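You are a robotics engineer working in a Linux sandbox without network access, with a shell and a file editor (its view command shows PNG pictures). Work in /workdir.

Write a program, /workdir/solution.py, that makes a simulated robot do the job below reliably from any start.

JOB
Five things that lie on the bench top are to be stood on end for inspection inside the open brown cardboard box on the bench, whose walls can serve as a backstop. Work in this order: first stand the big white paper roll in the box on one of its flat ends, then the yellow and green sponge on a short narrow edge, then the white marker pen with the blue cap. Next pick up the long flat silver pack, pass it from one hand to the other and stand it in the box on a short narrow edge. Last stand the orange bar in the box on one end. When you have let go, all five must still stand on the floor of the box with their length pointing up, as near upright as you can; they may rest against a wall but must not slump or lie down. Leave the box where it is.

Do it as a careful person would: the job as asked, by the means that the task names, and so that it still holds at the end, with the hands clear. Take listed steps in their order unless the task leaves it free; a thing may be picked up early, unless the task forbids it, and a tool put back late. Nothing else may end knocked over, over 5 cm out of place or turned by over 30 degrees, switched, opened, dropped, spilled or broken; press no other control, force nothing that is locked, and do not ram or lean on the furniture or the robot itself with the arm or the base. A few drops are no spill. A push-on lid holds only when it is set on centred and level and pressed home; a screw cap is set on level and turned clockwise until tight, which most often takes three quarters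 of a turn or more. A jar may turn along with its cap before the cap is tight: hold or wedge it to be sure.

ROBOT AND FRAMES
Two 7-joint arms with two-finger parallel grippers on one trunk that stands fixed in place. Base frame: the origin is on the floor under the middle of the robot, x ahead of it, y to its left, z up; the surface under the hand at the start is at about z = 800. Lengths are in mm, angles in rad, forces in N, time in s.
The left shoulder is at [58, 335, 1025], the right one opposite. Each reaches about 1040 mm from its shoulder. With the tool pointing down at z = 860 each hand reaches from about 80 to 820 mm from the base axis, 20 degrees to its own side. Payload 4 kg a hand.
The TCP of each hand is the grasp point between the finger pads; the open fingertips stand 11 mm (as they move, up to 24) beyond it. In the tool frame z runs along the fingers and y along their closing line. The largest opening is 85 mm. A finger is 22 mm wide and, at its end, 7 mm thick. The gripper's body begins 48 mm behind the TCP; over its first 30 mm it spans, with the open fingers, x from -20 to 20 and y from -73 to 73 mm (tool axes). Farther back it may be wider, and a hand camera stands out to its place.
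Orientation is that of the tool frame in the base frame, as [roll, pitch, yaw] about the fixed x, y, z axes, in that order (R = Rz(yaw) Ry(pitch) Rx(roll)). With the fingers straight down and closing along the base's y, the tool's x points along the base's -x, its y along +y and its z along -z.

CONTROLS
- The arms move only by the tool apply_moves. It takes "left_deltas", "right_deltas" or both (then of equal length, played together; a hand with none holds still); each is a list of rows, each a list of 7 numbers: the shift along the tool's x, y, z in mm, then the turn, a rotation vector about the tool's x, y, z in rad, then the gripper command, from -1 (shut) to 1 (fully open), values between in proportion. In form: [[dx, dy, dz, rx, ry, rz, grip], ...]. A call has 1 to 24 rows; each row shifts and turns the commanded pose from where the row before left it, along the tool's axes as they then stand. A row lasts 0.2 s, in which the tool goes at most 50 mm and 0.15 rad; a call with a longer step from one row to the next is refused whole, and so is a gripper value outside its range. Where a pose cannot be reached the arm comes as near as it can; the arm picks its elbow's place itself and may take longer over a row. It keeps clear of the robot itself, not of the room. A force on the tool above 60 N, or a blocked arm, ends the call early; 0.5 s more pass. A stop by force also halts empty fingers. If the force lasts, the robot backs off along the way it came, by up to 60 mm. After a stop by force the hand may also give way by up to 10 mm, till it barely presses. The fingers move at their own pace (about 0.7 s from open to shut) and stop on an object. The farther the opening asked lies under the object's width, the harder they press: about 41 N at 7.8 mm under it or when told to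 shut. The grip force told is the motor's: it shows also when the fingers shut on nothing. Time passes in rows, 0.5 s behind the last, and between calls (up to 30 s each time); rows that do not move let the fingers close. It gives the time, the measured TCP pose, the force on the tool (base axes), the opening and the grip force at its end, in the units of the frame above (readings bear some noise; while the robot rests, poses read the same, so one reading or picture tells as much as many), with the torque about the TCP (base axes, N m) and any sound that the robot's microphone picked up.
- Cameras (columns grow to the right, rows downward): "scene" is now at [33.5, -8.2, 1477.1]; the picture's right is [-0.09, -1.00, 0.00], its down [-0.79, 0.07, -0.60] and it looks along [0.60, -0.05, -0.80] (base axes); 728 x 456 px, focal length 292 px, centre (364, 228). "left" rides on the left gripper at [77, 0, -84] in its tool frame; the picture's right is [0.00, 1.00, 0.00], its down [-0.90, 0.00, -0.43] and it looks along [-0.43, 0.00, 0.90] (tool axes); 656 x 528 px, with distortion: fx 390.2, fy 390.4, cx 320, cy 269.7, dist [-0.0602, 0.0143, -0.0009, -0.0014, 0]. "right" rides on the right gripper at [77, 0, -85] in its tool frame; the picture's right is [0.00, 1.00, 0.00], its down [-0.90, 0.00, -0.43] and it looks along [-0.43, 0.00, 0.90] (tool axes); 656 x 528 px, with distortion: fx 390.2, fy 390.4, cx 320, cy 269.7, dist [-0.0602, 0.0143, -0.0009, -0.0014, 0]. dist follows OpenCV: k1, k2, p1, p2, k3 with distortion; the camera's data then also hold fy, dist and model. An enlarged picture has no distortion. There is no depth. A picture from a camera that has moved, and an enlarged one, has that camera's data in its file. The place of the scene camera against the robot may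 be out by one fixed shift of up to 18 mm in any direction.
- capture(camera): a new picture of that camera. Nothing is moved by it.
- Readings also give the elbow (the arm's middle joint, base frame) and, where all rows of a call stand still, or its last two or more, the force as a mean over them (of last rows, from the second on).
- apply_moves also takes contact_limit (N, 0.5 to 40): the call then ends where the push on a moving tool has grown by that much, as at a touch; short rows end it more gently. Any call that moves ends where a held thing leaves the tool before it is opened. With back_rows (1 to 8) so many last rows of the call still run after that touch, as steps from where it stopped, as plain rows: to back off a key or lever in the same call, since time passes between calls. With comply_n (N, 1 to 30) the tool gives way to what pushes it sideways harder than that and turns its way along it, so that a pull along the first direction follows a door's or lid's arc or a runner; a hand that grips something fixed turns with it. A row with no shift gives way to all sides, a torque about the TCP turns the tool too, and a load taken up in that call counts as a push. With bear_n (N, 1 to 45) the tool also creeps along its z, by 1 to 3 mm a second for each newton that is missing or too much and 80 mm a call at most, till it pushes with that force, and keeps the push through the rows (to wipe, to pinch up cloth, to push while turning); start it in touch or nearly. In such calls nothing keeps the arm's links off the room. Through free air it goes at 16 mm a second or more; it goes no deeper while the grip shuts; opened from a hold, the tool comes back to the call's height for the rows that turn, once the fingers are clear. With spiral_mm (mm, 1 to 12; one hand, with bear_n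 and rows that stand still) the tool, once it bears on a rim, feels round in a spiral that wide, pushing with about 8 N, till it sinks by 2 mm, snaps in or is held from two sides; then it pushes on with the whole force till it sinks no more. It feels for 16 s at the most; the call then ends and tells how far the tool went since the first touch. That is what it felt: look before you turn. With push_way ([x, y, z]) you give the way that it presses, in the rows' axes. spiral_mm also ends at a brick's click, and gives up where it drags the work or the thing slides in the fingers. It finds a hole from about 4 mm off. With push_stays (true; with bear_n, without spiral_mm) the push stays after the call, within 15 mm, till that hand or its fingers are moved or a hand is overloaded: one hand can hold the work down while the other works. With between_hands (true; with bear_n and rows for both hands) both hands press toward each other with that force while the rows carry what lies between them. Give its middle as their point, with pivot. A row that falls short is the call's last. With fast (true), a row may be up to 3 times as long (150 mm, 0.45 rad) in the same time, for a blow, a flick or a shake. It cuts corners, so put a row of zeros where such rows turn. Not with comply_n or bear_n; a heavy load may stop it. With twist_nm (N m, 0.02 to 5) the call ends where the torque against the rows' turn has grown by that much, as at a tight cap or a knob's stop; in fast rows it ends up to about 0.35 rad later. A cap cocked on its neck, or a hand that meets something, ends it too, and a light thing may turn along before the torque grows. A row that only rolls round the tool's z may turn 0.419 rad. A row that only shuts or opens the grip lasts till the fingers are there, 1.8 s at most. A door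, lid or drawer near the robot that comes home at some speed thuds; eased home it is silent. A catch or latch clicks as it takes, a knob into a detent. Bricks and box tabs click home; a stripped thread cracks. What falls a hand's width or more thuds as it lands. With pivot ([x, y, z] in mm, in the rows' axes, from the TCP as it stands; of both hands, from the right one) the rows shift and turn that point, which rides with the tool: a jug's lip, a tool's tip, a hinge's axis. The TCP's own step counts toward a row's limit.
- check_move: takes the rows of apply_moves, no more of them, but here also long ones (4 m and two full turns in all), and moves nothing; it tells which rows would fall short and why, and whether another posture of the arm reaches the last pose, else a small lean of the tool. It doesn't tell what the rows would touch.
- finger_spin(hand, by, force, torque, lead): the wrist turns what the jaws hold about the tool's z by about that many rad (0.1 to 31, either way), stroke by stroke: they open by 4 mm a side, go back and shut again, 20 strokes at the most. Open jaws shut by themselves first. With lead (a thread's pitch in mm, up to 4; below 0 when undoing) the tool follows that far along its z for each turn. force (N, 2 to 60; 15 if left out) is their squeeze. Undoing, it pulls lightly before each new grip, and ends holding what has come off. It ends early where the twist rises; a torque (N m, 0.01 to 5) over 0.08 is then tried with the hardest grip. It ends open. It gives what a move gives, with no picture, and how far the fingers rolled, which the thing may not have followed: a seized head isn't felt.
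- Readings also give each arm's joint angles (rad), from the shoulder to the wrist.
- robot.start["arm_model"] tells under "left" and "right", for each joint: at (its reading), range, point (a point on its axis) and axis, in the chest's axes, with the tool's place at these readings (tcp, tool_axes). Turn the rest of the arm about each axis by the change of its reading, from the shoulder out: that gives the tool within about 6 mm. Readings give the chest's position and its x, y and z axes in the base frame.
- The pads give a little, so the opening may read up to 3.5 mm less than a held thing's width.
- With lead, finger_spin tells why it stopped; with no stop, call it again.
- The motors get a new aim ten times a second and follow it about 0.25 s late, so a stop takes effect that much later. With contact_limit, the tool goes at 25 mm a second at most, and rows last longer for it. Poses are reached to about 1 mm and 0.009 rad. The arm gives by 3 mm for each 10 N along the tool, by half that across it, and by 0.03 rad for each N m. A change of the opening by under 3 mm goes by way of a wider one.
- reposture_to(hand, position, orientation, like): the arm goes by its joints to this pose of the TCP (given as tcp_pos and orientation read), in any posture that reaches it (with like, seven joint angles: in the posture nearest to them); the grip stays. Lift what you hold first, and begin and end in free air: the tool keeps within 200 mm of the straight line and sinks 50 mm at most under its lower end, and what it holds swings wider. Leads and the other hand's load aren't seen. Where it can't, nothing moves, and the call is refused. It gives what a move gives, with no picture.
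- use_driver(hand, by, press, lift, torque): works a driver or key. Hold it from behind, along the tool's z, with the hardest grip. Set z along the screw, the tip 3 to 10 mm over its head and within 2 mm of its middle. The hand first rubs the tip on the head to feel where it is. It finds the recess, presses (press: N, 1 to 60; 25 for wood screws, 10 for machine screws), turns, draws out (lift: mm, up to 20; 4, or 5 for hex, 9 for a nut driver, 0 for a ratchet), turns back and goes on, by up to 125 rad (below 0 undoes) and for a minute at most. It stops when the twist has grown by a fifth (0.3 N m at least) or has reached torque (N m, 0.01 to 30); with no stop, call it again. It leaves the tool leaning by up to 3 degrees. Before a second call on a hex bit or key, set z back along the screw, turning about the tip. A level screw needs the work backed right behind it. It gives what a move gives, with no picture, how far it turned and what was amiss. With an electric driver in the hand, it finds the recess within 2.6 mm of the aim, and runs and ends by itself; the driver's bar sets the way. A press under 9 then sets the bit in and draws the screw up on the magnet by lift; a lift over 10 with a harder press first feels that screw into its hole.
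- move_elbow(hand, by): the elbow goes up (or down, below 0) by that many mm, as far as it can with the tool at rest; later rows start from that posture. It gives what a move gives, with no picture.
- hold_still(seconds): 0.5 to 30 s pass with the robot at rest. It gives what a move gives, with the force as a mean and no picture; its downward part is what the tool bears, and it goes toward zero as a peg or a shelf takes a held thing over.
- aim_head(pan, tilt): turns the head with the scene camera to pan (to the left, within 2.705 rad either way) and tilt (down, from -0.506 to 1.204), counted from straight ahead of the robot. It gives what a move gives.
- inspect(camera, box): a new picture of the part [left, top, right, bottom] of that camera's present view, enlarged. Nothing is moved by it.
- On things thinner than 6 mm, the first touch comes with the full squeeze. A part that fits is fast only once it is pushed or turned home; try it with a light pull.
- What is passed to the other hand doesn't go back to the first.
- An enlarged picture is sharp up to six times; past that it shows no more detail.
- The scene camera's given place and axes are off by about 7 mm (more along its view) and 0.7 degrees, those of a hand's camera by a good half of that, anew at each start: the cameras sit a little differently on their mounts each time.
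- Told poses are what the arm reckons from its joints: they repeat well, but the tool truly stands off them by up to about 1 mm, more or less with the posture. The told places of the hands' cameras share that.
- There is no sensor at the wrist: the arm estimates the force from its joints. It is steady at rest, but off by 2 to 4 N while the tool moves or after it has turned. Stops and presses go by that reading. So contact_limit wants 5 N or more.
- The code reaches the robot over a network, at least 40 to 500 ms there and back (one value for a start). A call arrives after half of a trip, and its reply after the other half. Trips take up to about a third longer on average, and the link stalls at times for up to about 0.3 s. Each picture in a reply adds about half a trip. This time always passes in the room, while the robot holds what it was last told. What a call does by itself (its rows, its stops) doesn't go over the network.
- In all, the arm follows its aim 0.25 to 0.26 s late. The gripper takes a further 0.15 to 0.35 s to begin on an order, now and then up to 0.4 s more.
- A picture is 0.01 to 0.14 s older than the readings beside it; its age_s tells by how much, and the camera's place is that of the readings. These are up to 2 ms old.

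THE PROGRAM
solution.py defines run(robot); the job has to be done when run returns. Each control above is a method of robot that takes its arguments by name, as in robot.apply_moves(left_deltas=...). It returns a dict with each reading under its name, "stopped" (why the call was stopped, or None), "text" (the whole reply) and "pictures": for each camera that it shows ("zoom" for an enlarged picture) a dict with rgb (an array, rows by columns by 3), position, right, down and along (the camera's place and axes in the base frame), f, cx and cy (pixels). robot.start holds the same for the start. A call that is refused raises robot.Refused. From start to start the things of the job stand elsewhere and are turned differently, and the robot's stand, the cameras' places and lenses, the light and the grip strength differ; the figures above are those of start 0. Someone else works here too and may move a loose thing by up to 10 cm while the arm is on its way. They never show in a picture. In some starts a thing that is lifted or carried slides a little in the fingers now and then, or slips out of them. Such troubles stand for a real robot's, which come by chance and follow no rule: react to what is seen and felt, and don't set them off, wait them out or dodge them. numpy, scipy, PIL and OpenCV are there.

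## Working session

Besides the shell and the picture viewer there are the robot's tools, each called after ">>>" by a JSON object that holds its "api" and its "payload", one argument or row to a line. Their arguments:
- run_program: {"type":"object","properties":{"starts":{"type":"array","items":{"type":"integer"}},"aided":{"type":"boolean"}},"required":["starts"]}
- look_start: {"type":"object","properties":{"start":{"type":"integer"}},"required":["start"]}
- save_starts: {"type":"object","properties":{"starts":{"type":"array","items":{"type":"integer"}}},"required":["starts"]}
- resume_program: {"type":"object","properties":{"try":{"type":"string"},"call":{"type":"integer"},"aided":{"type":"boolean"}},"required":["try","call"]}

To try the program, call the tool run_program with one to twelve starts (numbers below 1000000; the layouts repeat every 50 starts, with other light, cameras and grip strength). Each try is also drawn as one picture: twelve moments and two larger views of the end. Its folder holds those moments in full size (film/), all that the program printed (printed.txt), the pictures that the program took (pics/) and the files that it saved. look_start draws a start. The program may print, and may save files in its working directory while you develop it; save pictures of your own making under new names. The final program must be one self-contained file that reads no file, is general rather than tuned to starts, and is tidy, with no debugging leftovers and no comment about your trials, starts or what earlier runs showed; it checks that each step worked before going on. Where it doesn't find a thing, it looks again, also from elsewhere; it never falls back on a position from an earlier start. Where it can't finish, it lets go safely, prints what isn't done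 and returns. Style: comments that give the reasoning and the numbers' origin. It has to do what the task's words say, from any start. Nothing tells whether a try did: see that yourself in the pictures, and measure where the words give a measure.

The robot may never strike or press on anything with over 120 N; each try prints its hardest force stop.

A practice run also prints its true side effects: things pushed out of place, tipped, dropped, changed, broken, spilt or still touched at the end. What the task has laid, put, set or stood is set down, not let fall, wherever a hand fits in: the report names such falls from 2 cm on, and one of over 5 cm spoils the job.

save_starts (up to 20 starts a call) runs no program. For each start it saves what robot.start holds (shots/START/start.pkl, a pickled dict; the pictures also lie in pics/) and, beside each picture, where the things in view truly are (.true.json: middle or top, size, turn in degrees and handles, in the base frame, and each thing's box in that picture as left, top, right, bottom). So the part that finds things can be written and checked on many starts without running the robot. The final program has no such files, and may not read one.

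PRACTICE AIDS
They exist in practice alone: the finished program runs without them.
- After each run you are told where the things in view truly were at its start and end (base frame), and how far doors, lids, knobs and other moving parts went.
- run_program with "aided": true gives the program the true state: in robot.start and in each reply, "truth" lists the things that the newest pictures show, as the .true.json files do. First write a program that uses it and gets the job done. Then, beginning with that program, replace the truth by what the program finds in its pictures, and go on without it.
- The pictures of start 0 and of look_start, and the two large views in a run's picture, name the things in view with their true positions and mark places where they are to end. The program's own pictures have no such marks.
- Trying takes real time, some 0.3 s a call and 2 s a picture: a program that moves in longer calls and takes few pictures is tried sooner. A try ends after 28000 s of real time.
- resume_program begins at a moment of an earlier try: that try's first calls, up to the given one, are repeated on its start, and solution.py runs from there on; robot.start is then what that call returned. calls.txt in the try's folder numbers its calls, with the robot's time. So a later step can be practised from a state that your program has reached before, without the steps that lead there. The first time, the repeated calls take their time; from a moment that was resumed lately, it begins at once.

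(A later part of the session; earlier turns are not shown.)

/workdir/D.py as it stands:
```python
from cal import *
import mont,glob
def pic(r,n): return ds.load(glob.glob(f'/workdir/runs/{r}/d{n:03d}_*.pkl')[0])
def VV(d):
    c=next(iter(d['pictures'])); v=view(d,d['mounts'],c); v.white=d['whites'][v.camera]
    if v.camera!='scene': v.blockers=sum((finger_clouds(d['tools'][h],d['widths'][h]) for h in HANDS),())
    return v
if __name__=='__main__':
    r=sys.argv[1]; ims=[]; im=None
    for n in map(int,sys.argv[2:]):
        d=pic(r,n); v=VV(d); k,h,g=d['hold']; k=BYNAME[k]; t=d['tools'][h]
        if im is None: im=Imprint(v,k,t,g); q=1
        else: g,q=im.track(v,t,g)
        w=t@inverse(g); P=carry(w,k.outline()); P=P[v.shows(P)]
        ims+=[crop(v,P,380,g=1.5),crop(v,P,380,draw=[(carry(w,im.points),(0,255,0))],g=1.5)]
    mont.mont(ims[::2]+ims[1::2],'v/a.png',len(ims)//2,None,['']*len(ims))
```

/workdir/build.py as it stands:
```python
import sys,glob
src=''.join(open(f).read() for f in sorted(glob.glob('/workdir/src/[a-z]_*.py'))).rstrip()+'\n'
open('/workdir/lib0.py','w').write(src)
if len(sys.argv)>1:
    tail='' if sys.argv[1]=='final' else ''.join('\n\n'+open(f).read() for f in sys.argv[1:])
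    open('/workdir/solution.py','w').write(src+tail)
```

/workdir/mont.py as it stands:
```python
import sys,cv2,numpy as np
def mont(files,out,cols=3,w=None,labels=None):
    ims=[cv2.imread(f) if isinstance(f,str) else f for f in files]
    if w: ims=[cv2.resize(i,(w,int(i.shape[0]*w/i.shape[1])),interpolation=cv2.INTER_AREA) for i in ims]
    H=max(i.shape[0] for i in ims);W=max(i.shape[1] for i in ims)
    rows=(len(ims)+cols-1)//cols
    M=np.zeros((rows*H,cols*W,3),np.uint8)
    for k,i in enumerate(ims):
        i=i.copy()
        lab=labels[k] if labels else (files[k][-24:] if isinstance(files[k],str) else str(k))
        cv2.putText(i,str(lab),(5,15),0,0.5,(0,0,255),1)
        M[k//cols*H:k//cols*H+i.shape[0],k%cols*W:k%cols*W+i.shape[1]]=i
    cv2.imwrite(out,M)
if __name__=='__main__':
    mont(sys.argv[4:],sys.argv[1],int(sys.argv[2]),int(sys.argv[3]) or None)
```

```bash
cd /workdir; cat src/i_eyes.py src/m_job.py
```

```text
# ------------------------------------------------------------------------------------------
# Looking
# ------------------------------------------------------------------------------------------

# Blocks of space that the scene camera's enlargements show: left and right bench, and the back.
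TILES = np.array([[(240, -30, BENCH_Z), (780, 600, BENCH_Z)], [(240, -560, BENCH_Z), (780, 70, BENCH_Z)],
                  [(600, -420, BENCH_Z), (1050, 330, RIM_Z)]])
HEAD_TILT = 0.83  # has the bench's front edge and the carton's far rim in view
SEEN, SURE = 0.55, 0.7  # scores: wrong fits seldom pass the first and right ones seldom miss the second
SEARCH_ORDER = (SPONGE, BAR, PACK, PEN, ROLL)  # the plainest last, when the others can be ruled out


def around(point, reach):
    return point + np.array([[-reach], [reach]])


def ball_cloud(centres, radii):
    """Points whose hull covers the balls."""
    ways = unit(grid(*[(-1, 0, 1)] * 3))
    return (centres[:, None] + 1.1 * radii[:, None, None] * ways).reshape(-1, 3)


class Eyes:
    """Keeps the room's carton and things in line with what the cameras show."""

    def __init__(self, bot):
        self.bot, self.room = bot, bot.room
        self.mounts, self.whites = {}, {}
        self.overview = None
        self.imprint = None
        self.missing = set()  # the things that were not seen when last looked for

    def picture(self, camera):
        return View.of(camera, self.bot.robot.capture(camera=camera)["pictures"][camera])

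    def enlargement(self, region):
        pixels = self.overview.project(grid(*np.transpose(region)))
        box = np.clip(np.r_[pixels.min(0), pixels.max(0)], 0, self.overview.image.shape[1::-1] * 2)
        reply = self.bot.robot.inspect(camera="scene", box=box.astype(int).tolist())
        return View.of("scene", reply["pictures"]["zoom"])

    def corrected(self, view):
        """A view that was just taken, from the camera's true place, with the robot as it is in the way."""
        blockers = ()
        for hand in HANDS:
            if view.camera == "scene":
                centres, radii = self.room.arm_balls(hand, self.room.joints[hand])
                links = (slice(1, 7), slice(6, 13), slice(12, None))  # upper arm, forearm, hand
                blockers += tuple(ball_cloud(centres[link], radii[link]) for link in links)
            else:
                blockers += finger_clouds(self.bot.tool(hand), self.bot.width(hand))
        return replace(view, frame=view.frame @ self.mounts[view.camera], white=self.whites[view.camera],
                       blockers=blockers)

    def survey(self):
        """Calibrate the cameras while the hands move out of the way, and find the bench."""
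        bot, arms = self.bot, self.room.arms
        views = [View.of(hand, bot.robot.start["pictures"][hand]) for hand in HANDS]
        bot.note(bot.robot.aim_head(pan=0, tilt=HEAD_TILT))
        rolls = {hand: -1.6 * np.sign(self.room.joints[hand][6]) * np.eye(7)[6] for hand in HANDS}
        for _ in range(2):  # two quarter turns of the wrists, through the middle of their range
            bot.together({hand: arms[hand].tool(self.room.joints[hand] + rolls[hand]) for hand in HANDS})
            views += [self.picture(hand) for hand in HANDS]
        bot.together({hand: arms[hand].tool(np.r_[PARK[:6], -2]) for hand in HANDS})
        views += [self.picture(hand) for hand in HANDS]
        self.overview = self.picture("scene")
        views += [self.enlargement(region) for region in TILES]
        self.mounts = calibrate(views)
        self.whites = {camera: white_of([view for view in views if view.camera == camera]) for camera in self.mounts}
        self.room.corner = bench_top([self.corrected(view) for view in views[-3:-1]])

    def check_carton(self, tolerance=0.0):
        """Measure the carton's pose.  Returns whether it is off the known one by more than the tolerance."""
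        known = self.room.box
        for view in (self.enlargement(region) for region in (TILES[2], around(TILES[2].mean(0), 450))):
            match = Match(self.corrected(view), CARTON, TILES[2].mean(0))
            fit = Fit(0, None) if known is None else match.refine(known, angle=1.5 * DEG)
            if fit.score < SURE:
                places = level_grid(around(TILES[2].mean(0), 450), BENCH_Z, 15)
                fit = best_fit([fit, *match.search(np.eye(4), places, True, np.arange(0, 180, 6) * DEG)])
            if fit.score > SEEN:
                break
        else:
            if known is None:
                raise Setback("the carton is not to be seen")
            return False
        if known is None:
            self.room.box = fit.where
            return True
        where = min(fit.where @ pose(axes=turn(Z, [0, np.pi])), key=lambda where: difference(where, known)[1])
        distance, angle = difference(where, known)
        if distance + angle * BOX_OUTER[0] <= tolerance:
            return False
        for kind in self.room.boxed():
            self.room.things[kind] = where @ inverse(known) @ self.room.things[kind]
        self.room.box = where
        return True

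    def fit(self, view, kind, region, in_box, expected=None):
        """The best fit of a thing in a region of the bench or of the carton's floor."""
        room = self.room.copy(without=kind)
        clouds = [carry(room.box, points) for points in WALLS + FLAPS]
        clouds += [carry(where, other.outline()) for other, where in room.things.items()]
        view = replace(view, blockers=(*view.blockers, *clouds))
        places = level_grid(region, FLOOR_Z if in_box else BENCH_Z, 6)
        match = Match(view, MODELS[kind], places.mean((0, 1)), in_box)
        fit = Fit(0, None)
        if expected is not None and room.in_box(expected[:3, 3]) == in_box and view.shows(expected[:3, 3]):
            score, where = match.refine(expected)
            fit = Fit(score + 0.1, where)  # it is likelier to have stayed than to have moved
        allowed = ((room.in_box(places) == in_box) & (places[..., 0] > room.corner[0] - 10)
                   & (room.furniture_distance(places + 10 * Z) > 0))
        return best_fit([fit, find(match, kind, places, allowed)])

    def seek(self, kinds, sights, enough=SEEN):
        """Look for things in one sight after another, until each has a good enough fit.

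        A sight is a view, the region to search in it, and whether that is inside the carton.
        """
        scores = dict.fromkeys(kinds, SEEN)
        known = dict(self.room.things)
        self.missing |= set(kinds)
        for view, *region in sights:
            for kind in [kind for kind in SEARCH_ORDER if kind in kinds and kind in self.missing]:
                fit = self.fit(view, kind, *region, known.get(kind))
                if fit.score > scores[kind]:
                    scores[kind], self.room.things[kind] = fit
                if fit.score > enough:
                    self.missing.remove(kind)
            if self.missing.isdisjoint(kinds):
                return

    def scene_sights(self):
        for hand in HANDS:
            self.bot.park(hand)
        for region in TILES:
            yield self.corrected(self.enlargement(region)), region, False

    def hand_sights(self, targets, in_box):
        """Sights from a hand that goes to look down on each of the targets in turn."""
        for target in targets:
            for hand in sorted(HANDS, key=lambda hand: np.linalg.norm(self.room.arms[hand].shoulder - target)):
                self.bot.park(OTHER[hand])
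                joints = plan_look(self.room, hand, target)
                if joints is not None:
                    self.bot.set_opening(hand, FULL_OPENING)
                    self.bot.travel(hand, joints, hand_shape([FULL_OPENING]))
                    yield self.corrected(self.picture(hand)), around(target, 260), in_box
                    break

    def carton_sights(self):
        corners = [(0, 0), (-100, -70), (100, 70), (-100, 70), (100, -70)]
        return self.hand_sights(carry(self.room.box, np.c_[corners, np.full(5, BOX_WALL)]), True)

    def look_round(self, kind):
        """Look at the carton and at all that is on the bench.  The given thing has to turn up."""
        for hand in HANDS:
            self.bot.park(hand)
        self.check_carton()
        boxed = self.room.boxed()
        # The carton hides the bench behind it from the scene camera, and most of its own floor.
        behind = [self.room.box[:3, 3] + (100, side * 270, 0) for side in (-1, 1)]
        front = [np.array([self.room.corner[0] + 200, y, BENCH_Z]) for y in (-350, 0, 350)]
        searches = [([other for other in ORDER if other not in boxed], self.scene_sights(), SURE),
                    ({kind, *boxed}, self.carton_sights(), SEEN),
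                    ([kind], itertools.chain(self.scene_sights(), self.hand_sights(behind + front, False)), SURE),
                    ([kind], self.scene_sights(), SEEN)]
        for search in searches[kind in boxed:]:
            self.seek(*search)
            if kind not in self.missing:
                return
        raise DeadEnd("it is nowhere to be seen")

    def follow(self, kind, hand, expected):
        """The exact pose of a thing that the hand is about to grip."""
        middle = expected[:3, 3]
        fit = self.fit(self.corrected(self.picture(hand)), kind, around(middle, 110), self.room.in_box(middle), expected)
        if fit.score < SEEN:
            raise Setback("it is no longer where it was seen")
        self.room.things[kind] = where = min(symmetries(kind, fit.where),
                                             key=lambda where: difference(where, expected)[1])
        distance, angle = difference(where, expected)
        if distance > 20 or angle > 16 * DEG:
            raise Setback(f"it is {distance:.0f} mm and {angle / DEG:.0f} degrees off where it was seen")
        return where

    def note_grip(self, kind, hand, grip):
        self.imprint = Imprint(self.corrected(self.picture(hand)), kind, self.bot.tool(hand), grip)

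    def present_grip(self, hand, grip):
        """The grip as it is now: a carried thing may slide in the fingers."""
        return self.imprint.track(self.corrected(self.picture(hand)), self.bot.tool(hand), grip)

    def check_placed(self, kind, hand):
        """See where a thing has ended up that the hand, now above the carton, has let go in it."""
        here = self.corrected(self.picture(hand)), around(self.room.box[:3, 3], 230), True
        self.seek([kind], itertools.chain([here], self.carton_sights()))
# ------------------------------------------------------------------------------------------
# The job
# ------------------------------------------------------------------------------------------

PATIENCE = 24  # steps that one thing may take; it needs two to five if nothing goes wrong


class Job:
    def __init__(self, robot):
        self.bot = Bot(robot)
        self.room = self.bot.room
        self.eyes = Eyes(self.bot)
        self.layout = {}  # the spot planned for each thing
        self.hold = None
        self.pack_hand = None  # the hand that the pack has been passed to
        self.placed = set()  # the things last let go at their spots
        self.patience = dict.fromkeys(ORDER, PATIENCE)

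    def stands(self, kind):
        return (kind in self.placed - self.eyes.missing and kind in self.room.boxed()
                and abs(self.room.things[kind][2, 2]) > 0.9)

    def next_kind(self):
        if self.hold:
            return self.hold.kind
        return next((kind for kind in ORDER if not self.stands(kind) and self.patience[kind] > 0), None)

    def run(self):
        """Work through the things, then look them over; what has fallen meanwhile is stood up again."""
        try:
            self.eyes.survey()
            while self.next_kind():
                while self.next_kind():
                    self.step(self.next_kind())
                if self.placed:
                    self.eyes.seek(self.placed, self.eyes.carton_sights())
        except Setback as setback:
            print(f"Stopped: {setback}")
        for hand in HANDS:
            with suppress(Setback):
                self.bot.park(hand)
        undone = [kind.name for kind in ORDER if not self.stands(kind)]
        print(f"Not seen standing in the carton: {', '.join(undone)}" if undone else "All five stand in the carton.")

    def step(self, kind):
        """Take the next step with a thing.  After a setback, go on from the state that it leaves."""
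        self.patience[kind] -= 1
        try:
            if not self.hold:
                self.fetch(kind)
            elif self.patience[kind] < 0:
                self.give_up()
            elif kind is PACK and not self.pack_hand:
                self.pass_over()
            elif self.hold.suits(self.spot_for(kind)):
                self.put_in_box(self.layout[kind])
            else:
                self.put_on_bench(self.layout[kind])
        except Setback as setback:
            print(f"{kind.name}: {setback}")
            if isinstance(setback, DeadEnd):  # plan anew, and accept less clearance
                self.layout, self.room.least_gap = {}, TIGHT_GAP
                self.patience[kind] -= 4
            if self.hold and not self.still_holds():
                self.hold = None
        if self.stands(kind):
            self.room.least_gap = CLOSE_GAP

    def hands_for(self, kind):
        return [self.pack_hand] if kind is PACK and self.pack_hand else HANDS

    def spot_for(self, kind):
        """The thing's spot.  If it has none, plan for all that are left, or else for it alone."""
        if kind not in self.layout:
            hold = self.hold if kind is not PACK or self.pack_hand else None
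            options = {later: spot_options(self.room, later, self.hands_for(later), hold if later is kind else None)
                       for later in ORDER[ORDER.index(kind):] if not self.stands(later)}
            self.layout = plan_layout(options, self.room.least_gap)
            if not self.layout and self.room.least_gap == TIGHT_GAP:
                self.layout = plan_layout({kind: options[kind]}, TIGHT_GAP)
        if not self.layout:
            raise DeadEnd("there is no room for it in the carton")
        return self.layout[kind]

    def fetch(self, kind):
        """Pick a thing up: with the grip that stands it in the carton if possible, else with any."""
        bot, room = self.bot, self.room
        self.eyes.look_round(kind)
        if self.stands(kind):
            return
        where, spot = room.things[kind], self.spot_for(kind)
        if kind is PACK and not self.pack_hand:
            reach = plan_any_pick(room, [OTHER[spot.hand]], kind, where) or plan_any_pick(room, HANDS, kind, where)
        else:
            reach = (plan_pick(room, spot.hand, kind, where, [spot.grip])
                     or plan_any_pick(room, self.hands_for(kind), kind, where))
        if not reach:
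            raise DeadEnd("no hand can grip it where it is")
        self.take(kind, reach, lambda where: self.eyes.follow(kind, reach.hand, where))
        tool = bot.tool(reach.hand)
        drawn = shifted(tool, room.way_out(kind, tool @ inverse(reach.grip)))
        try:
            bot.glide(reach.hand, drawn, shifted(drawn, reach.hover), step=20)
        except Setback:
            bot.glide(reach.hand, shifted(drawn, reach.hover))
            raise
        self.check_hold()

    def take(self, kind, reach, locate, beside=None):
        """Go to a thing and grip it.  `locate` tells its pose, first from afar and then from nearby."""
        bot, hand = self.bot, reach.hand
        bot.set_opening(hand, reach.opening)
        bot.travel(hand, reach.joints, hand_shape([reach.opening]), beside)
        waiting = bot.tool(hand)
        try:
            where = locate(reach.where)
            bot.glide(hand, shifted(where @ reach.grip, 45 * unit(reach.hover)))
            where = locate(where)
            bot.glide(hand, where @ reach.grip, step=5, contact_limit=15)
            bot.set_opening(hand, kind.held_width if kind.give else 0)
            if not bot.grips(hand, kind):
                raise Setback(f"the fingers closed to {bot.width(hand):.0f} mm")
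        except Setback:
            bot.set_opening(hand, reach.opening)
            bot.glide(hand, waiting)
            raise
        # The pads have centred and squared the thing; along them it is still where it was.
        grip = pose((inverse(where) @ bot.tool(hand))[:3, 3] * [1, 0, 1], reach.grip[:3, :3])
        self.hold = Hold(kind, hand, grip)
        self.room.things.pop(kind, None)
        self.placed.discard(kind)
        self.eyes.note_grip(*self.hold)

    def still_holds(self):
        return self.bot.grips(self.hold.hand, self.hold.kind)

    def check_hold(self):
        """Make sure that the thing is still held and see how.  Returns its pose."""
        if not self.still_holds():
            raise Setback("it has slipped out of the fingers")
        _, hand, grip = self.hold
        self.hold = self.hold._replace(grip=self.eyes.present_grip(hand, grip)[0])
        return self.bot.tool(hand) @ inverse(self.hold.grip)

    def pass_over(self):
        """Hold the pack out a little above the bench and take it with the other hand."""
        bot, (kind, giver, grip) = self.bot, self.hold
        if self.spot_for(kind).hand == giver:
            self.layout = plan_layout({kind: spot_options(self.room, kind, [OTHER[giver]])}, self.room.least_gap)
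        spot = self.spot_for(kind)
        bot.park(spot.hand)
        found = plan_transfer(self.room, self.hold, air_places(self.room, giver), spot, in_air=True)
        if not found:
            raise DeadEnd("the hands find no place to meet")
        bring, fetch = found
        bot.travel(giver, bring.joints, carrying_shape(kind, grip))
        self.check_hold()
        bot.glide(giver, bring.where @ self.hold.grip)
        self.take(kind, fetch, lambda where: min(symmetries(kind, self.check_hold()),
                                                 key=lambda variant: difference(variant, where)[1]),
                  beside=carrying_shape(kind, self.hold.grip))
        self.pack_hand = spot.hand
        bot.set_opening(giver, bring.opening)
        bot.glide(giver, shifted(bot.tool(giver), bring.hover))
        bot.park(giver, beside=carrying_shape(kind, self.hold.grip))
        bot.glide(spot.hand, shifted(bot.tool(spot.hand), 60 * Z))
        self.check_hold()

    def set_down(self, where, opening):
        """Lower the held thing to a pose and let go, once it is seen to be true to that pose."""
        bot, (kind, hand, _) = self.bot, self.hold
        most_tilt = (4 if kind in (ROLL, SPONGE) else 1.5) * DEG  # the pen topples at 7 degrees

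        def is_true():
            error = inverse(self.check_hold()) @ shifted(where, (bot.tool(hand) - goal)[2, 3] * Z)
            return np.linalg.norm(error[:3, 3]) < 4 and np.arccos(min(error[2, 2], 1)) < most_tilt

        for _ in range(5):
            goal = where @ self.hold.grip
            if self.room.hand_gap(goal, placing_shape(kind, self.hold.grip)) < TIGHT_GAP:
                raise DeadEnd("as it now sits in the fingers, the hand has no room")
            bot.glide(hand, shifted(goal, 12 * Z), step=8)
            if not is_true():
                continue
            if kind.give:  # too soft to be felt
                bot.glide(hand, shifted(goal, -1.5 * Z), step=3)
            else:
                bot.touch_down(hand, goal)
            if is_true():
                self.room.things[kind], self.hold = where, None
                bot.set_opening(hand, opening)
                return
            bot.glide(hand, shifted(bot.tool(hand), 12 * Z), step=8)
        raise Setback("it does not stay put in the fingers")

    def put_in_box(self, spot):
        bot, room, (kind, hand, grip) = self.bot, self.room, self.hold
        bot.park(OTHER[hand], beside=carrying_shape(kind, grip))
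        goal = room.box @ spot.stand @ grip
        entry, halfway = way_in(goal, spot.setback)
        found = posture_for(room, hand, [entry, halfway, goal], placing_shape(kind, grip))
        if not found:
            raise DeadEnd("its spot in the carton is out of reach")
        bot.travel(hand, found[1], carrying_shape(kind, grip))
        self.check_hold()
        distance, angle = difference(grip, self.hold.grip)
        if self.eyes.check_carton(tolerance=8) or distance > 5 or angle > 2.5 * DEG:
            return  # the way in is planned again in the next step
        try:
            bot.glide(hand, halfway, step=20)
            self.check_hold()
            self.set_down(room.box @ spot.stand, release_opening(kind))
        finally:
            bot.glide(hand, backed(bot.tool(hand), min(15, difference(bot.tool(hand), halfway)[0])), halfway, step=12)
            bot.glide(hand, entry)
        self.placed.add(kind)
        self.eyes.check_placed(kind, hand)
        if not self.stands(kind):
            raise DeadEnd("it is not seen to stand")

    def put_on_bench(self, spot=None):
        """Set the held thing down; if a spot is given, so that it can be gripped as that needs."""
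        bot, (kind, hand, grip) = self.bot, self.hold
        bot.park(OTHER[hand], beside=carrying_shape(kind, grip))
        for standing in (False,) if kind.seam else (False, True):
            found = plan_transfer(self.room, self.hold, bench_places(self.room, kind, grip, standing), spot)
            if found:
                break
        else:
            raise DeadEnd("there is no place to set it down")
        bring = found[0]
        bot.travel(hand, bring.joints, carrying_shape(kind, grip))
        self.check_hold()
        try:
            self.set_down(bring.where, bring.opening)
        finally:
            bot.glide(hand, shifted(bot.tool(hand), bring.hover))

    def give_up(self):
        """Get rid of the held thing without dropping it: at a free place, or else straight below."""
        bot, hand = self.bot, self.hold.hand
        with suppress(Setback):
            self.put_on_bench()
        if self.hold:
            self.hold, above = None, bot.tool(hand)
            with suppress(Setback):
                bot.glide(hand, shifted(above, (BENCH_Z - above[2, 3]) * Z), step=5, contact_limit=6)
            bot.set_opening(hand, FULL_OPENING)
            bot.glide(hand, above)


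def run(robot):
    Job(robot).run()
```

```bash
cd /workdir; cat spy.py L.py T.py fake.py; ls runs | tail -20
```

```text
# ---- development only: logs pictures, and errors against the truth when that is there ----
import pickle as _pk, time as _time, sys as _sys
_NAMES={ROLL:'till roll',SPONGE:'sponge',PEN:'marker pen',PACK:'dried fish pack',BAR:'crisp bar'}
_log=open('log.txt','a',buffering=1)
_S=dict(n=0,job=None,truth={})
def log(*a): print(f"{_S['job'].bot.reading['time_s']:5.0f}",*a,file=_log)
np.set_printoptions(precision=1,suppress=True,linewidth=200)
class _Robot:
    def __init__(s,r): s._r=r
    def __getattr__(s,n):
        f=getattr(s._r,n)
        if n not in('capture','inspect'): return f
        def g(**k):
            r=f(**k); j=_S['job']; b=j.bot; _S['n']+=1; fr=_sys._getframe(1); names=[]
            while fr: names.append(fr.f_code.co_name); fr=fr.f_back
            tag=next((t for t in('survey','follow','note_grip','present_grip','check_carton','hand_sights','scene_sights','check_placed') if t in names),'x').replace('_','')
            P={c:{kk:(cv2.imencode('.png',v)[1] if kk=='rgb' else v) for kk,v in p.items()} for c,p in r['pictures'].items()}
            _S['truth']={t['name']:t for t in r.get('truth',[])}
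            _pk.dump(dict(tag=tag,pictures=P,truth=r.get('truth',[]),tools={h:b.tool(h) for h in HANDS},joints=dict(j.room.joints),widths={h:b.width(h) for h in HANDS},time=b.reading['time_s'],box=j.room.box,corner=j.room.corner,things={kk.name:v for kk,v in j.room.things.items()},hold=j.hold and (j.hold.kind.name,*j.hold[1:]),mounts=j.eyes.mounts,whites=j.eyes.whites),open(f"d{_S['n']:03d}_{tag}.pkl",'wb'))
            return r
        return g
def _wrap(o,name,after):
    f=o[name] if isinstance(o,dict) else getattr(o,name)
    def g(*a,**k):
        r=f(*a,**k); after(r,*a,**k); return r
    o.__setitem__(name,g) if isinstance(o,dict) else setattr(o,name,g)
def _off(k,w):
    t=_S['truth'].get(_NAMES[k])
    if not t or w is None: return ''
    return f"true off {carry(inverse(w),np.array([t['centre']],float))[0]} tilt {t.get('tilt')} exp {np.arcsin(min(1,abs(w[2,2])))/DEG:.1f}"
_wrap(Eyes,'fit',lambda r,s,v,k,*a: r.score>.45 and log(f'  fit #{_S["n"]}',v.camera,k.name,f'{r.score:.2f}',r.where[:3,3],_off(k,r.where)))
def _pg(r,s,hand,grip):
    k=_S['job'].hold.kind; e=inverse(grip)@r[0]; w=s.bot.tool(hand)@inverse(r[0]); m=grip@inverse(r[0])
    log(f'  track #{_S["n"]}',k.name,f'agree {r[1]:.2f} slid {m[:3,3]} {np.arcsin(m[0,2])/DEG:.1f} z {w[2,3]:.0f} w {s.bot.width(hand)}',_off(k,w))
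_wrap(Eyes,'present_grip',_pg)
_wrap(Eyes,'note_grip',lambda r,s,k,h,g: log(f'  grip #{_S["n"]}',k.name,h,len(s.imprint.points),s.bot.width(h),_off(k,s.bot.tool(h)@inverse(g))))
_wrap(Eyes,'check_carton',lambda r,s,**k: log('  carton',r,s.room.box[:2,3],f'{np.degrees(np.arctan2(s.room.box[1,0],s.room.box[0,0])):.1f}',_S['truth'].get('stock carton',{}).get('centre','')))
_wrap(Bot,'touch_down',lambda r,s,h,g: log('  touch',round(s.tool(h)[2,3]-g[2,3],1),s.reading[h+'_force']))
_wrap(globals(),'plan_layout',lambda r,*a: log('layout',' '.join(f"{sp.hand[0]}{np.arccos(abs(sp.grip[2,2]))/DEG:.0f}t{top_of(sp.grip):.0f}({sp.stand[0,3]:.0f},{sp.stand[1,3]:.0f}"+(f" s{(np.degrees(np.arctan2(sp.stand[1,1],sp.stand[0,1]))+45.5)%90-45.5:.0f})" if k.seam else ")") for k,sp in r.items())))
for _n in ('fetch','pass_over','put_in_box','put_on_bench','give_up'):
    def _mk(n,f):
        def g(s,*a):
            log(n,(s.hold.kind if s.hold else a[0]).name)
            try: return f(s,*a)
            except Setback as e: log('SETBACK',e); raise
        return g
    setattr(Job,_n,_mk(_n,getattr(Job,_n)))
def run(robot):
    j=_S['job']=Job(_Robot(robot)); j.run(); log('end')
# compact summary of logs
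import sys,re,glob
for f in [g for a in sys.argv[1:] for g in sorted(glob.glob(f'/workdir/runs/{a}*/log.txt'),key=lambda s:int(re.findall(r'start(\d+)',s)[0]))]:
    L=open(f).read().splitlines()
    if len(L)<5: continue
    o=f.split('/')[-2][4:]; last={}; ag={}; end={}
    for l in L:
        m=re.search(r'track #\d+ \w* ?(roll|sponge|pen|pack|bar) agree ([\d.]+) slid \[(.*?)\] (\S+) .*?(?:true off \[(.*?)\] tilt (\S+) exp (\S+))?$',l)
        if m: k=m[1]; ag[k]=min(ag.get(k,1),float(m[2])); last[k]=m
        m=re.search(r'fit #\d+ \w+ \w* ?(roll|sponge|pen|pack|bar) .*tilt (\S+) exp',l)
        if m: end[m[1]]=m[2]
    for k,m in last.items():
        e=''
        if m[5]:
            off=[round(float(x)) for x in m[5].split()]
            e=f' {off[0]},{off[2]}'+('' if m[6]=='None' else f' {abs(90-float(m[6])) if k in("roll","pen") else float(m[6]):.0f}/{90-float(m[7]):.1f}>{end.get(k)}')
        o+=f' |{k[:3]} a{ag[k]:.2f}{e}'
    print(o,'T',[float(l.split()[2]) for l in L if 'touch' in l and abs(float(l.split()[2]))>3],*[l[5:] for l in L if 'SETB' in l])
# tracking benchmark over old (018/019) and new runs
import os; os.environ['OMP_NUM_THREADS']='1'
from f3 import *
from D import VV
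import glob
cv2.setNumThreads(1)
def slim(v):
    v.free_depth; v.image=v.image.astype(np.float16); v.__dict__['free_depth']=v.free_depth.astype(np.float16); return v
def fat(v):
    u=replace(v,image=v.image.astype(np.float32)); u.__dict__['free_depth']=v.free_depth.astype(np.float32); return u
def tilt_err(k,t,w):
    if t.get('tilt') is None or (k.is_round and abs(w[2,2])<.9): return np.nan
    want=abs(np.cos(t['tilt']*DEG)) if k.seam else abs(np.sin(t['tilt']*DEG))
    return (np.arcsin(min(1,abs(w[2,2])))-np.arcsin(want))/DEG
def seqs(k):
    f=f'/workdir/runs/seq_{k.name[-3:]}.pk'; S=pickle.load(open(f,'rb')) if os.path.exists(f) else {}
    if not S:
        key=None
        for r,d,tool,T,w,zone in held(k):
            sl=round(np.arccos(abs(d['grip'][2,2]))/DEG)
            if key is None or key[:3]!=(r,d['hand'],sl) or (zone=='level' and k is not PACK):
                key=(r,d['hand'],sl,d['file']); g=inverse(pose(T[0][:3,3],w[:3,:3]))@tool; g[1,3]=0
                if difference(T[0],w)[1]<1.2*DEG and not (k is PEN and sl<50): S[key]=[g]
            if key in S and len(S[key])<4: S[key].append((slim(V(r,d)),tool,tr(d,k)))
    for r in sorted(glob.glob('/workdir/runs/02*')):
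        if any(key[0]==r for key in S): continue
        key=None
        for fn in sorted(glob.glob(r+'/d*grip.pkl')):
            d=ds.load(fn)
            if d['hold'][0]!=k.name or not tr(d,k): continue
            h=d['hold'][1]
            if d['tag']=='notegrip': key=(r,h,round(np.arccos(abs(d['hold'][2][2,2]))/DEG),fn); S[key]=[d['hold'][2]]
            if key and len(S[key])<6: S[key].append((slim(VV(d)),d['tools'][h],tr(d,k)))
    pickle.dump(S,open(f,'wb')); return {a:b for a,b in S.items() if len(b)>2}
def run(k,s):
    g=s[0]; v,tool,t=s[1]; im=Imprint(fat(v),k,tool,g); off=lambda g,tool,t: carry(g@inverse(tool),np.array([t['centre']],float))[0]; o0=off(g,tool,t); out=[]
    for v,tool,t in s[2:]:
        g,q=im.track(fat(v),tool,g); e=off(g,tool,t)-o0; out.append([e[0],e[2],tilt_err(k,t,tool@inverse(g)),q])
    return out
for n in sys.argv[1].split(','):
    k=[k for k in ORDER if n in k.name][0]; S=seqs(k)
    for setting in sys.argv[2:]:
        old=dict(vars(lib0)); exec(setting,vars(lib0))
        a=np.array([[*e,sno(key[0]),key[2]] for key,s in S.items() for e in run(k,s)]); A=np.nan_to_num(abs(a[:,:3]))
        b=a[np.argsort(-(A*[1,.6,2]).max(1))[:3]]
        print(n,len(a),f'{setting:30s}','rms',np.sqrt(np.nanmean(a[:,:3]**2,0)).round(2).tolist(),'max',A.max(0),'q %.2f min %.2f'%(a[:,3].mean(),a[:,3].min()),'worst',b[:,4:].astype(int).tolist(),flush=True)
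        vars(lib0).update(old)
"""Kinematic stand-in for the simulator: tests planning and logic only."""
import os; os.environ['OMP_NUM_THREADS']='1'
import sys,time,io,contextlib,traceback
import lib0; from t3 import *
class Refused(Exception): pass
class Fake:
    Refused=Refused
    def __init__(s,n):
        s.d=pickle.load(open(f'shots/{n}/start.pkl','rb')); s.room=mkroom(n); s.A=s.room.arms
        s.q={h:np.array(s.d[h+'_joint angles']) for h in HANDS}; s.w={h:85. for h in HANDS}; s.hold={}; s.t=0; s.things=s.room.things; s.calls=0
        s.start={**s.d,**s.reply()}; s.mingap=99; s.carry=0
    def reply(s,stopped=None):
        r={'stopped':stopped,'time_s':s.t,'text':''}; s.calls+=1
        for h in HANDS:
            T=s.A[h].tool(s.q[h]); r.update({h+'_joint angles':list(s.q[h]),h+'_tcp_pos':list(T[:3,3]),h+'_orientation':list(Rotation.from_matrix(T[:3,:3]).as_euler('xyz')),h+'_width':s.w[h],h+'_grasp_force':(40 if h in s.hold else 0),h+'_force':[0,0,0]})
        return r
    def sync(s,h):
        if h in s.hold: k,g=s.hold[h]; s.things[k]=s.A[h].tool(s.q[h])@inverse(g)
    def tick(s,dt): s.t+=dt; s.carry+=dt*bool(s.hold)
    def aim_head(s,**k): return s.reply()
    def hold_still(s,seconds): s.tick(seconds); return s.reply()
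    def reposture_to(s,hand,position,orientation,like):
        like=np.array(like); s.tick(.5+3*abs(like-s.q[hand]).max())
        s.q[hand]=s.A[hand].settle(like+np.random.normal(0,.02,7),s.A[hand].tool(like)); s.sync(hand); return s.reply()
    def apply_moves(s,contact_limit=None,**k):
        s.tick(.5); T={n[:-7]:s.A[n[:-7]].tool(s.q[n[:-7]]) for n in k}
        for i in range(len(next(iter(k.values())))):
            s.tick(.2)
            for n,rows in k.items():
                h=n[:-7]; r=np.array(rows[i]); assert np.linalg.norm(r[:3])<=50 and (np.linalg.norm(r[3:6])<=.15 or np.linalg.norm(r[3:5])<1e-3 and abs(r[5])<.41),r
                T[h]=T[h]@pose(r[:3],Rotation.from_rotvec(r[3:6]).as_matrix()); s.q[h]=s.A[h].settle(s.q[h],T[h]); s.sync(h)
                if difference(T[h],s.A[h].tool(s.q[h]))[0]>2: return s.reply('fell short')
                if ((s.q[h]<s.A[h].low-.1)|(s.q[h]>s.A[h].high+.1)).any(): print('JOINT LIMIT',h,s.q[h].round(2))
                w=(r[6]+1)*42.5
                if h in s.hold:
                    kind=s.hold[h][0]
                    if w>kind.held_width+1: del s.hold[h]; s.w[h]=w
                    elif contact_limit:
                        low=carry(s.things[kind],kind.outline())[:,2].min()
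                        if low<=(FLOOR_Z if s.room.in_box(s.things[kind][:3,3]) else BENCH_Z)+.01: return s.reply('contact')
                else:
                    s.w[h]=w
                    for kind,where in s.things.items():
                        if w<kind.size[1] and np.linalg.norm(np.maximum(abs(carry(inverse(where),T[h][None,:3,3])[0])-kind.half,0))<15:
                            s.hold[h]=(kind,inverse(where)@T[h]); s.w[h]=kind.held_width
        return s.reply()
class Eyes:
    def __init__(s,bot): s.bot=bot; s.room=bot.room; s.f=bot.robot; s.missing=set()
    def survey(s):
        s.room.box=s.f.room.box; s.room.corner=s.f.room.corner
        for h in HANDS: s.f.q[h]=PARK+np.eye(7)[6]*-2
        s.bot.note(s.f.reply())
    def look_round(s,kind):
        for h in HANDS: s.bot.park(h)
        s.room.things.update(s.f.things)
    def follow(s,kind,hand,where): return min(symmetries(kind,s.f.things[kind]),key=lambda v:difference(v,where)[1])
    def note_grip(s,*a): pass
    def present_grip(s,hand,grip): return grip,1
    def check_carton(s,**k): return False
    def check_placed(s,kind,hand): s.room.things[kind]=s.f.things[kind]
    hand_sights=lib0.Eyes.hand_sights; carton_sights=lib0.Eyes.carton_sights
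    def picture(s,h): pass
    def corrected(s,v): pass
    def seek(s,kinds,sights): LOG.append(f'looks{len(list(sights))}')
lib0.Eyes=Eyes
_pl=lib0.plan_layout; LOG=[]
def pl(o,*a,**k):
    r=_pl(o,*a,**k); LOG.append('L'+'/'.join(f'{np.arccos(abs(sp.grip[2,2]))/DEG:.0f}' for sp in list(r.values())[-3:])); return r
lib0.plan_layout=pl
_b=lib0.Job.put_on_bench
def b(s,*a): LOG.append('stage:'+s.hold.kind.name[-4:]); return _b(s,*a)
lib0.Job.put_on_bench=b
if __name__=='__main__':
    for n in map(int,sys.argv[1:]):
        f=Fake(n); t0=time.time(); LOG.clear(); out=io.StringIO()
        with contextlib.redirect_stdout(out):
            try: lib0.run(f)
            except Exception: traceback.print_exc(file=out,limit=-3)
        ok=[f.room.in_box(w[:3,3]) and abs(w[2,2])>.99 for w in f.things.values()]
        lines=out.getvalue().splitlines()
        print(n,'OK' if all(ok) else f'FAIL {np.array(ok)*1}',f'sim {f.t:.0f}s carry {f.carry:.0f}s cpu {time.time()-t0:.0f}s calls {f.calls}',*LOG[:12],'|',' | '.join(f'{l} x{lines.count(l)}' for l in dict.fromkeys(lines)),flush=True)
019_start4
019_start5
019_start6
019_start7
019_start8
019_start9
020_start10
020_start11
020_start14
020_start15
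020_start18
020_start19
020_start2
020_start20
020_start4
020_start5
020_start8
020_start9
seq_bar.pk
seq_pen.pk
```

```bash
cd /workdir; python3 build.py; (timeout 560 python3 T.py pack,bar 'TW=0;NC=.02' 'TW=2;NC=.05' 'TW=2;NC=.08' 'TW=1;NC=.04' > o0.txt 2>&1 &); timeout 560 python3 T.py roll,sponge 'TW=0;NC=.02' 'TW=2;NC=.05' 'TW=2;NC=.08' 'TW=1;NC=.04'; sleep 5; cat o0.txt
```

```text
roll 65 TW=0;NC=.02                    rms [0.97, 0.83, 0.8] max [3.4 2.1 3.7] q 0.63 min 0.30 worst [[4, 72], [9, 50], [2, 50]]
roll 65 TW=2;NC=.05                    rms [1.04, 0.81, 0.86] max [3.8 2.4 3.9] q 0.78 min 0.31 worst [[4, 72], [2, 50], [9, 50]]
roll 65 TW=2;NC=.08                    rms [1.14, 0.86, 0.87] max [4.7 3.  3.9] q 0.81 min 0.20 worst [[4, 72], [9, 50], [9, 50]]
roll 65 TW=1;NC=.04                    rms [0.97, 0.79, 0.83] max [2.9 1.8 3.8] q 0.75 min 0.35 worst [[4, 72], [9, 50], [2, 50]]
sponge 69 TW=0;NC=.02                    rms [1.03, 1.15, nan] max [2.5 2.7 0. ] q 0.54 min 0.33 worst [[11, 42], [11, 42], [11, 42]]
sponge 69 TW=2;NC=.05                    rms [1.04, 1.24, nan] max [2.7 3.3 0. ] q 0.69 min 0.46 worst [[20, 72], [11, 42], [11, 42]]
pack 85 TW=0;NC=.02                    rms [2.7, 1.22, 0.92] max [17.1  4.5  7.1] q 0.62 min 0.26 worst [[9, 60], [9, 60], [9, 60]]
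pack 85 TW=2;NC=.05                    rms [3.01, 1.22, 1.17] max [18.6  3.8  9.8] q 0.67 min 0.23 worst [[9, 60], [9, 60], [9, 60]]
pack 85 TW=2;NC=.08                    rms [2.64, 1.13, 1.23] max [13.8  2.9  9.6] q 0.65 min 0.26 worst [[9, 60], [9, 60], [9, 60]]
pack 85 TW=1;NC=.04                    rms [2.26, 1.18, 1.34] max [12.4  3.2  9.3] q 0.66 min 0.25 worst [[9, 60], [9, 60], [9, 60]]
bar 48 TW=0;NC=.02                    rms [1.0, 1.1, 0.31] max [2.  2.3 1.1] q 0.73 min 0.56 worst [[5, 53], [8, 68], [8, 68]]/workdir/T.py:46: RuntimeWarning: Mean of empty slice
  print(n,len(a),f'{setting:30s}','rms',np.sqrt(np.nanmean(a[:,:3]**2,0)).round(2).tolist(),'max',A.max(0),'q %.2f min %.2f'%(a[:,3].mean(),a[:,3].min()),'worst',b[:,4:].astype(int).tolist(),flush=True)
```

```bash
cd /workdir; python3 L.py 020; grep -n carton runs/020_start8/log.txt; grep -h carton runs/020_start{2,9,11,18,20}/log.txt | head -60
```

```text
start2 |rol a0.70 0,0 2/0.5>90 |spo a0.36 -4,1 |pen a0.49 1,0 0/0.5>90 |pac a0.62 2,-1 176/3.8>174 |bar a0.67 1,-3 4/4.1>6 T []
start8 |rol a0.41 0,0 0/0.2>90 |spo a0.40 1,0 |pen a0.20 -2,-7 4/0.1>90 |pac a0.46 1,2 4/3.9>5 |bar a0.60 -1,-2 4/3.6>5 T [6.1]  SETBACK its spot in the carton is out of reach  SETBACK its spot in the carton is out of reach
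start9 |rol a0.59 -2,-1 1/0.2>90 |spo a0.45 1,-1 |pen a0.41 0,0 0/0.2>90 |pac a0.25 -1,0 4/4.2>8 |bar a0.56 -1,0 175/5.4>173 T [3.4]
start11 |rol a0.61 1,0 0/0.6>90 |spo a0.43 3,0 |pen a0.41 2,-1 1/1.0>90 |pac a0.58 0,0 4/4.1>7 |bar a0.76 1,-1 176/4.0>175 T []
start18 |rol a0.49 0,1 0/0.3>90 |spo a0.40 1,-4 |pen a0.30 -1,-1 0/0.1>90 |pac a0.54 0,2 3/3.7>5 |bar a0.64 -2,-1 4/3.8>5 T []
start20 |rol a0.51 0,0 0/0.2>90 |spo a0.35 1,0 |pen a0.40 1,-2 0/0.2>90 |pac a0.53 0,1 4/4.1>5 |bar a0.73 1,0 4/4.0>6 T []
2:   12   carton True [ 849.8 -180.3] 53.2 
19:   92   carton True [ 849.9 -180.3] 53.2 
31:  123   carton False [ 849.9 -180.3] 53.2 [848.0, -179.0, 885.0]
38:  149   carton True [ 849.8 -180.3] 53.1 
49:  188   carton False [ 849.8 -180.3] 53.1 [848.0, -179.0, 885.0]
55:  212   carton True [ 849.7 -180.2] 53.2 
65:  248   carton False [ 849.7 -180.2] 53.2 [848.0, -179.0, 885.0]
68:  252   carton False [ 849.7 -180.2] 53.2 [848.0, -179.0, 885.0]
75:  277   carton True [ 849.8 -180.5] 53.1 
90:  360   carton True [ 914.1 -169.8] -36.4 [848.0, -179.0, 885.0]
92:  360 SETBACK its spot in the carton is out of reach
96:  368   carton True [ 849.9 -180.3] 53.2 [848.0, -179.0, 885.0]
98:  368 SETBACK its spot in the carton is out of reach
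102:  377   carton False [ 849.9 -180.3] 53.2 [848.0, -179.0, 885.0]
109:  402   carton True [ 849.7 -180.2] 53.2 
117:  432   carton False [ 849.7 -180.2] 53.2 [848.0, -179.0, 885.0]
120:  435   carton False [ 849.7 -180.2] 53.2 [848.0, -179.0, 885.0]
   14   carton True [852.2  16.5] 108.7 
   71   carton False [852.2  16.5] 108.7 [851.0, 17.0, 885.0]
   99   carton True [852.2  16.6] 108.7 
  171   carton True [852.2  16.6] 108.7 
  205   carton False [852.2  16.6] 108.7 [851.0, 17.0, 885.0]
  233   carton True [852.2  16.6] 108.7 
  278   carton False [852.2  16.6] 108.7 [851.0, 17.0, 885.0]
  308   carton True [852.2  16.6] 108.7 
  381   carton False [852.2  16.6] 108.7 [851.0, 17.0, 885.0]
  408   carton True [852.2  16.6] 108.7 
  437   carton False [852.2  16.6] 108.7 [851.0, 17.0, 885.0]
   13   carton True [892.8 -53.8] 85.6 
   64   carton False [892.8 -53.8] 85.6 [894.0, -52.0, 885.0]
   92   carton True [892.9 -53.7] 85.7 
  129   carton False [892.9 -53.7] 85.7 [894.0, -52.0, 885.0]
  155   carton True [892.8 -53.8] 85.7 
  205   carton True [892.9 -53.7] 85.7 
  242   carton False [892.9 -53.7] 85.7 [894.0, -52.0, 885.0]
  270   carton True [892.7 -53.8] 85.6 
  363   carton False [892.7 -53.8] 85.6 [894.0, -52.0, 885.0]
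  394   carton True [892.8 -53.7] 85.7 
  437   carton False [892.8 -53.7] 85.7 [894.0, -52.0, 885.0]
   14   carton True [ 926.5 -165.6] 82.2 
   63   carton False [ 926.5 -165.6] 82.2 [925.0, -166.0, 885.0]
   93   carton True [ 926.4 -165.6] 82.1 
  130   carton False [ 926.4 -165.6] 82.1 [925.0, -166.0, 885.0]
  158   carton True [ 926.6 -165.8] 82.2 
  205   carton True [ 926.3 -165.9] 82.1 
  240   carton False [ 926.3 -165.9] 82.1 [925.0, -166.0, 885.0]
  270   carton True [ 926.6 -165.6] 82.2 
  356   carton False [ 926.6 -165.6] 82.2 [925.0, -166.0, 885.0]
  390   carton True [ 926.6 -165.8] 82.2 
  426   carton False [ 926.6 -165.8] 82.2 [925.0, -166.0, 885.0]
   14   carton True [851.6 -49. ] 145.1 
   80   carton False [851.6 -49. ] 145.1 [851.0, -50.0, 885.0]
  106   carton True [851.5 -49. ] 145.1 
  154   carton False [851.5 -49. ] 145.1 [851.0, -50.0, 885.0]
  180   carton True [851.4 -49. ] 145.1 
  222   carton False [851.4 -49. ] 145.1 [851.0, -50.0, 885.0]
  251   carton True [851.4 -49. ] 145.1 
  342   carton False [851.4 -49. ] 145.1 [851.0, -50.0, 885.0]
  374   carton True [851.4 -48.9] 145.1 
  404   carton False [851.4 -48.9] 145.1 [851.0, -50.0, 885.0]
   12   carton True [883.9 -40. ] 76.0 
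   72   carton False [883.9 -40. ] 76.0 [883.0, -40.0, 885.0]
   95   carton True [883.8 -40. ] 76.0 
  165   carton True [883.8 -40. ] 76.0 
  201   carton False [883.8 -40. ] 76.0 [883.0, -40.0, 885.0]
  227   carton True [884. -40.] 76.0 
  283   carton False [884. -40.] 76.0 [883.0, -40.0, 885.0]
  312   carton True [883.8 -40. ] 76.0 
  394   carton False [883.8 -40. ] 76.0 [883.0, -40.0, 885.0]
  419   carton True [883.9 -40. ] 76.0 
  446   carton False [883.9 -40. ] 76.0 [883.0, -40.0, 885.0]
```

```bash
cd /workdir; cat o0.txt; grep -n "pack" runs/020_start9/log.txt; cat D.py
```

```text
pack 85 TW=0;NC=.02                    rms [2.7, 1.22, 0.92] max [17.1  4.5  7.1] q 0.62 min 0.26 worst [[9, 60], [9, 60], [9, 60]]
pack 85 TW=2;NC=.05                    rms [3.01, 1.22, 1.17] max [18.6  3.8  9.8] q 0.67 min 0.23 worst [[9, 60], [9, 60], [9, 60]]
pack 85 TW=2;NC=.08                    rms [2.64, 1.13, 1.23] max [13.8  2.9  9.6] q 0.65 min 0.26 worst [[9, 60], [9, 60], [9, 60]]
pack 85 TW=1;NC=.04                    rms [2.26, 1.18, 1.34] max [12.4  3.2  9.3] q 0.66 min 0.25 worst [[9, 60], [9, 60], [9, 60]]
bar 48 TW=0;NC=.02                    rms [1.0, 1.1, 0.31] max [2.  2.3 1.1] q 0.73 min 0.56 worst [[5, 53], [8, 68], [8, 68]]
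7:   13   fit #13 scene silver pack 0.91 [ 519.2 -151.2  810. ] true off [ 0.  -1.2  0.8] tilt 90 exp 0.0
26:   92   fit #26 scene silver pack 1.01 [ 519.8 -151.3  810. ] true off [ 0.  -1.3  0.2] tilt 90 exp 0.0
42:  155   fit #39 scene silver pack 1.01 [ 519.8 -151.1  810. ] true off [ 0.  -1.1  0.2] tilt 90 exp 0.0
56:  205   fit #49 scene silver pack 1.01 [ 519.1 -151.2  810. ] true off [ 0.  -1.2  0.9] tilt 90 exp 0.0
69:  262 fetch silver pack
72:  270   fit #62 scene silver pack 1.01 [ 519.8 -151.2  810. ] true off [ 0.  -1.2  0.2] tilt 90 exp 0.0
73:  286   fit #63 left silver pack 1.02 [ 519.  -150.2  810. ] true off [ 0.   0.2 -1. ] tilt 90 exp 0.0
74:  288   fit #64 left silver pack 0.99 [ 519.5 -150.1  810. ] true off [ 0.   0.1 -0.5] tilt 90 exp 0.0
75:  293   grip #65 silver pack left 800 49.2 true off [-0.  -0.4 -0.4] tilt 90 exp 0.0
76:  296   track #66 silver pack agree 0.80 slid [-0.1  0.1 -0.5] -0.1 z 929 w 49.2 true off [ 0.4 -0.7 -0.6] tilt 90 exp 0.0
77:  296 pass_over silver pack
78:  309   track #67 silver pack agree 0.25 slid [-0.1  0.1 -0.3] 4.1 z 993 w 49.2 true off [-9.5  0.3  0.8] tilt 101 exp 4.1
79:  322   track #68 silver pack agree 0.27 slid [-3.3  0.  -1. ] 1.8 z 872 w 49.2 true off [-6.3  0.6  1.4] tilt 97 exp 1.8
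80:  325   track #69 silver pack agree 0.36 slid [-7.4 -0.1  1. ] 4.7 z 865 w 49.2 true off [1.1 0.7 0.5] tilt 97 exp 6.5
81:  332   grip #70 silver pack right 800 49.2 true off [-0.1 -0.5 -0.3] tilt 97 exp 6.7
82:  350   track #71 silver pack agree 0.74 slid [ 0.3 -0.1  0.4] -0.1 z 925 w 49.2 true off [ 0.1 -0.  -0.4] tilt 97 exp 6.7
83:  350 put_in_box silver pack
84:  363   track #72 silver pack agree 0.67 slid [ 0.8 -0.4 -0.3] 0.0 z 1077 w 49.2 true off [-0.7  0.3  0.9] tilt 4 exp 86.0
86:  370   track #74 silver pack agree 0.69 slid [ 0.4 -0.1 -0.6] 0.0 z 912 w 49.2 true off [-1.1  0.1 -0.3] tilt 4 exp 86.2
87:  374   track #75 silver pack agree 0.69 slid [-0.   0.2  0.2] -0.0 z 899 w 49.2 true off [-1.   0.6  0.2] tilt 4 exp 86.2
89:  379   track #76 silver pack agree 0.69 slid [-0.1 -0.1  0.2] -0.0 z 887 w 49.2 true off [-0.6  0.3  0. ] tilt 4 exp 85.8
90:  386   fit #77 right silver pack 0.73 [919.8  98.3 886.8] true off [ 3.2  1.2 -0. ] tilt 8 exp 86.0
108:  465   fit #91 right silver pack 0.83 [920.6  99.7 886.8] true off [ 4.8  1.2 -0.1] tilt 8 exp 86.0
from cal import *
import mont,glob
def pic(r,n): return ds.load(glob.glob(f'/workdir/runs/{r}/d{n:03d}_*.pkl')[0])
def VV(d):
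    c=next(iter(d['pictures'])); v=view(d,d['mounts'],c); v.white=d['whites'][v.camera]
    if v.camera!='scene': v.blockers=sum((finger_clouds(d['tools'][h],d['widths'][h]) for h in HANDS),())
    return v
if __name__=='__main__':
    r=sys.argv[1]; ims=[]; im=None
    for n in map(int,sys.argv[2:]):
        d=pic(r,n); v=VV(d); k,h,g=d['hold']; k=BYNAME[k]; t=d['tools'][h]
        if im is None: im=Imprint(v,k,t,g); q=1
        else: g,q=im.track(v,t,g)
        w=t@inverse(g); P=carry(w,k.outline()); P=P[v.shows(P)]
        ims+=[crop(v,P,380,g=1.5),crop(v,P,380,draw=[(carry(w,im.points),(0,255,0))],g=1.5)]
    mont.mont(ims[::2]+ims[1::2],'v/a.png',len(ims)//2,None,['']*len(ims))
```

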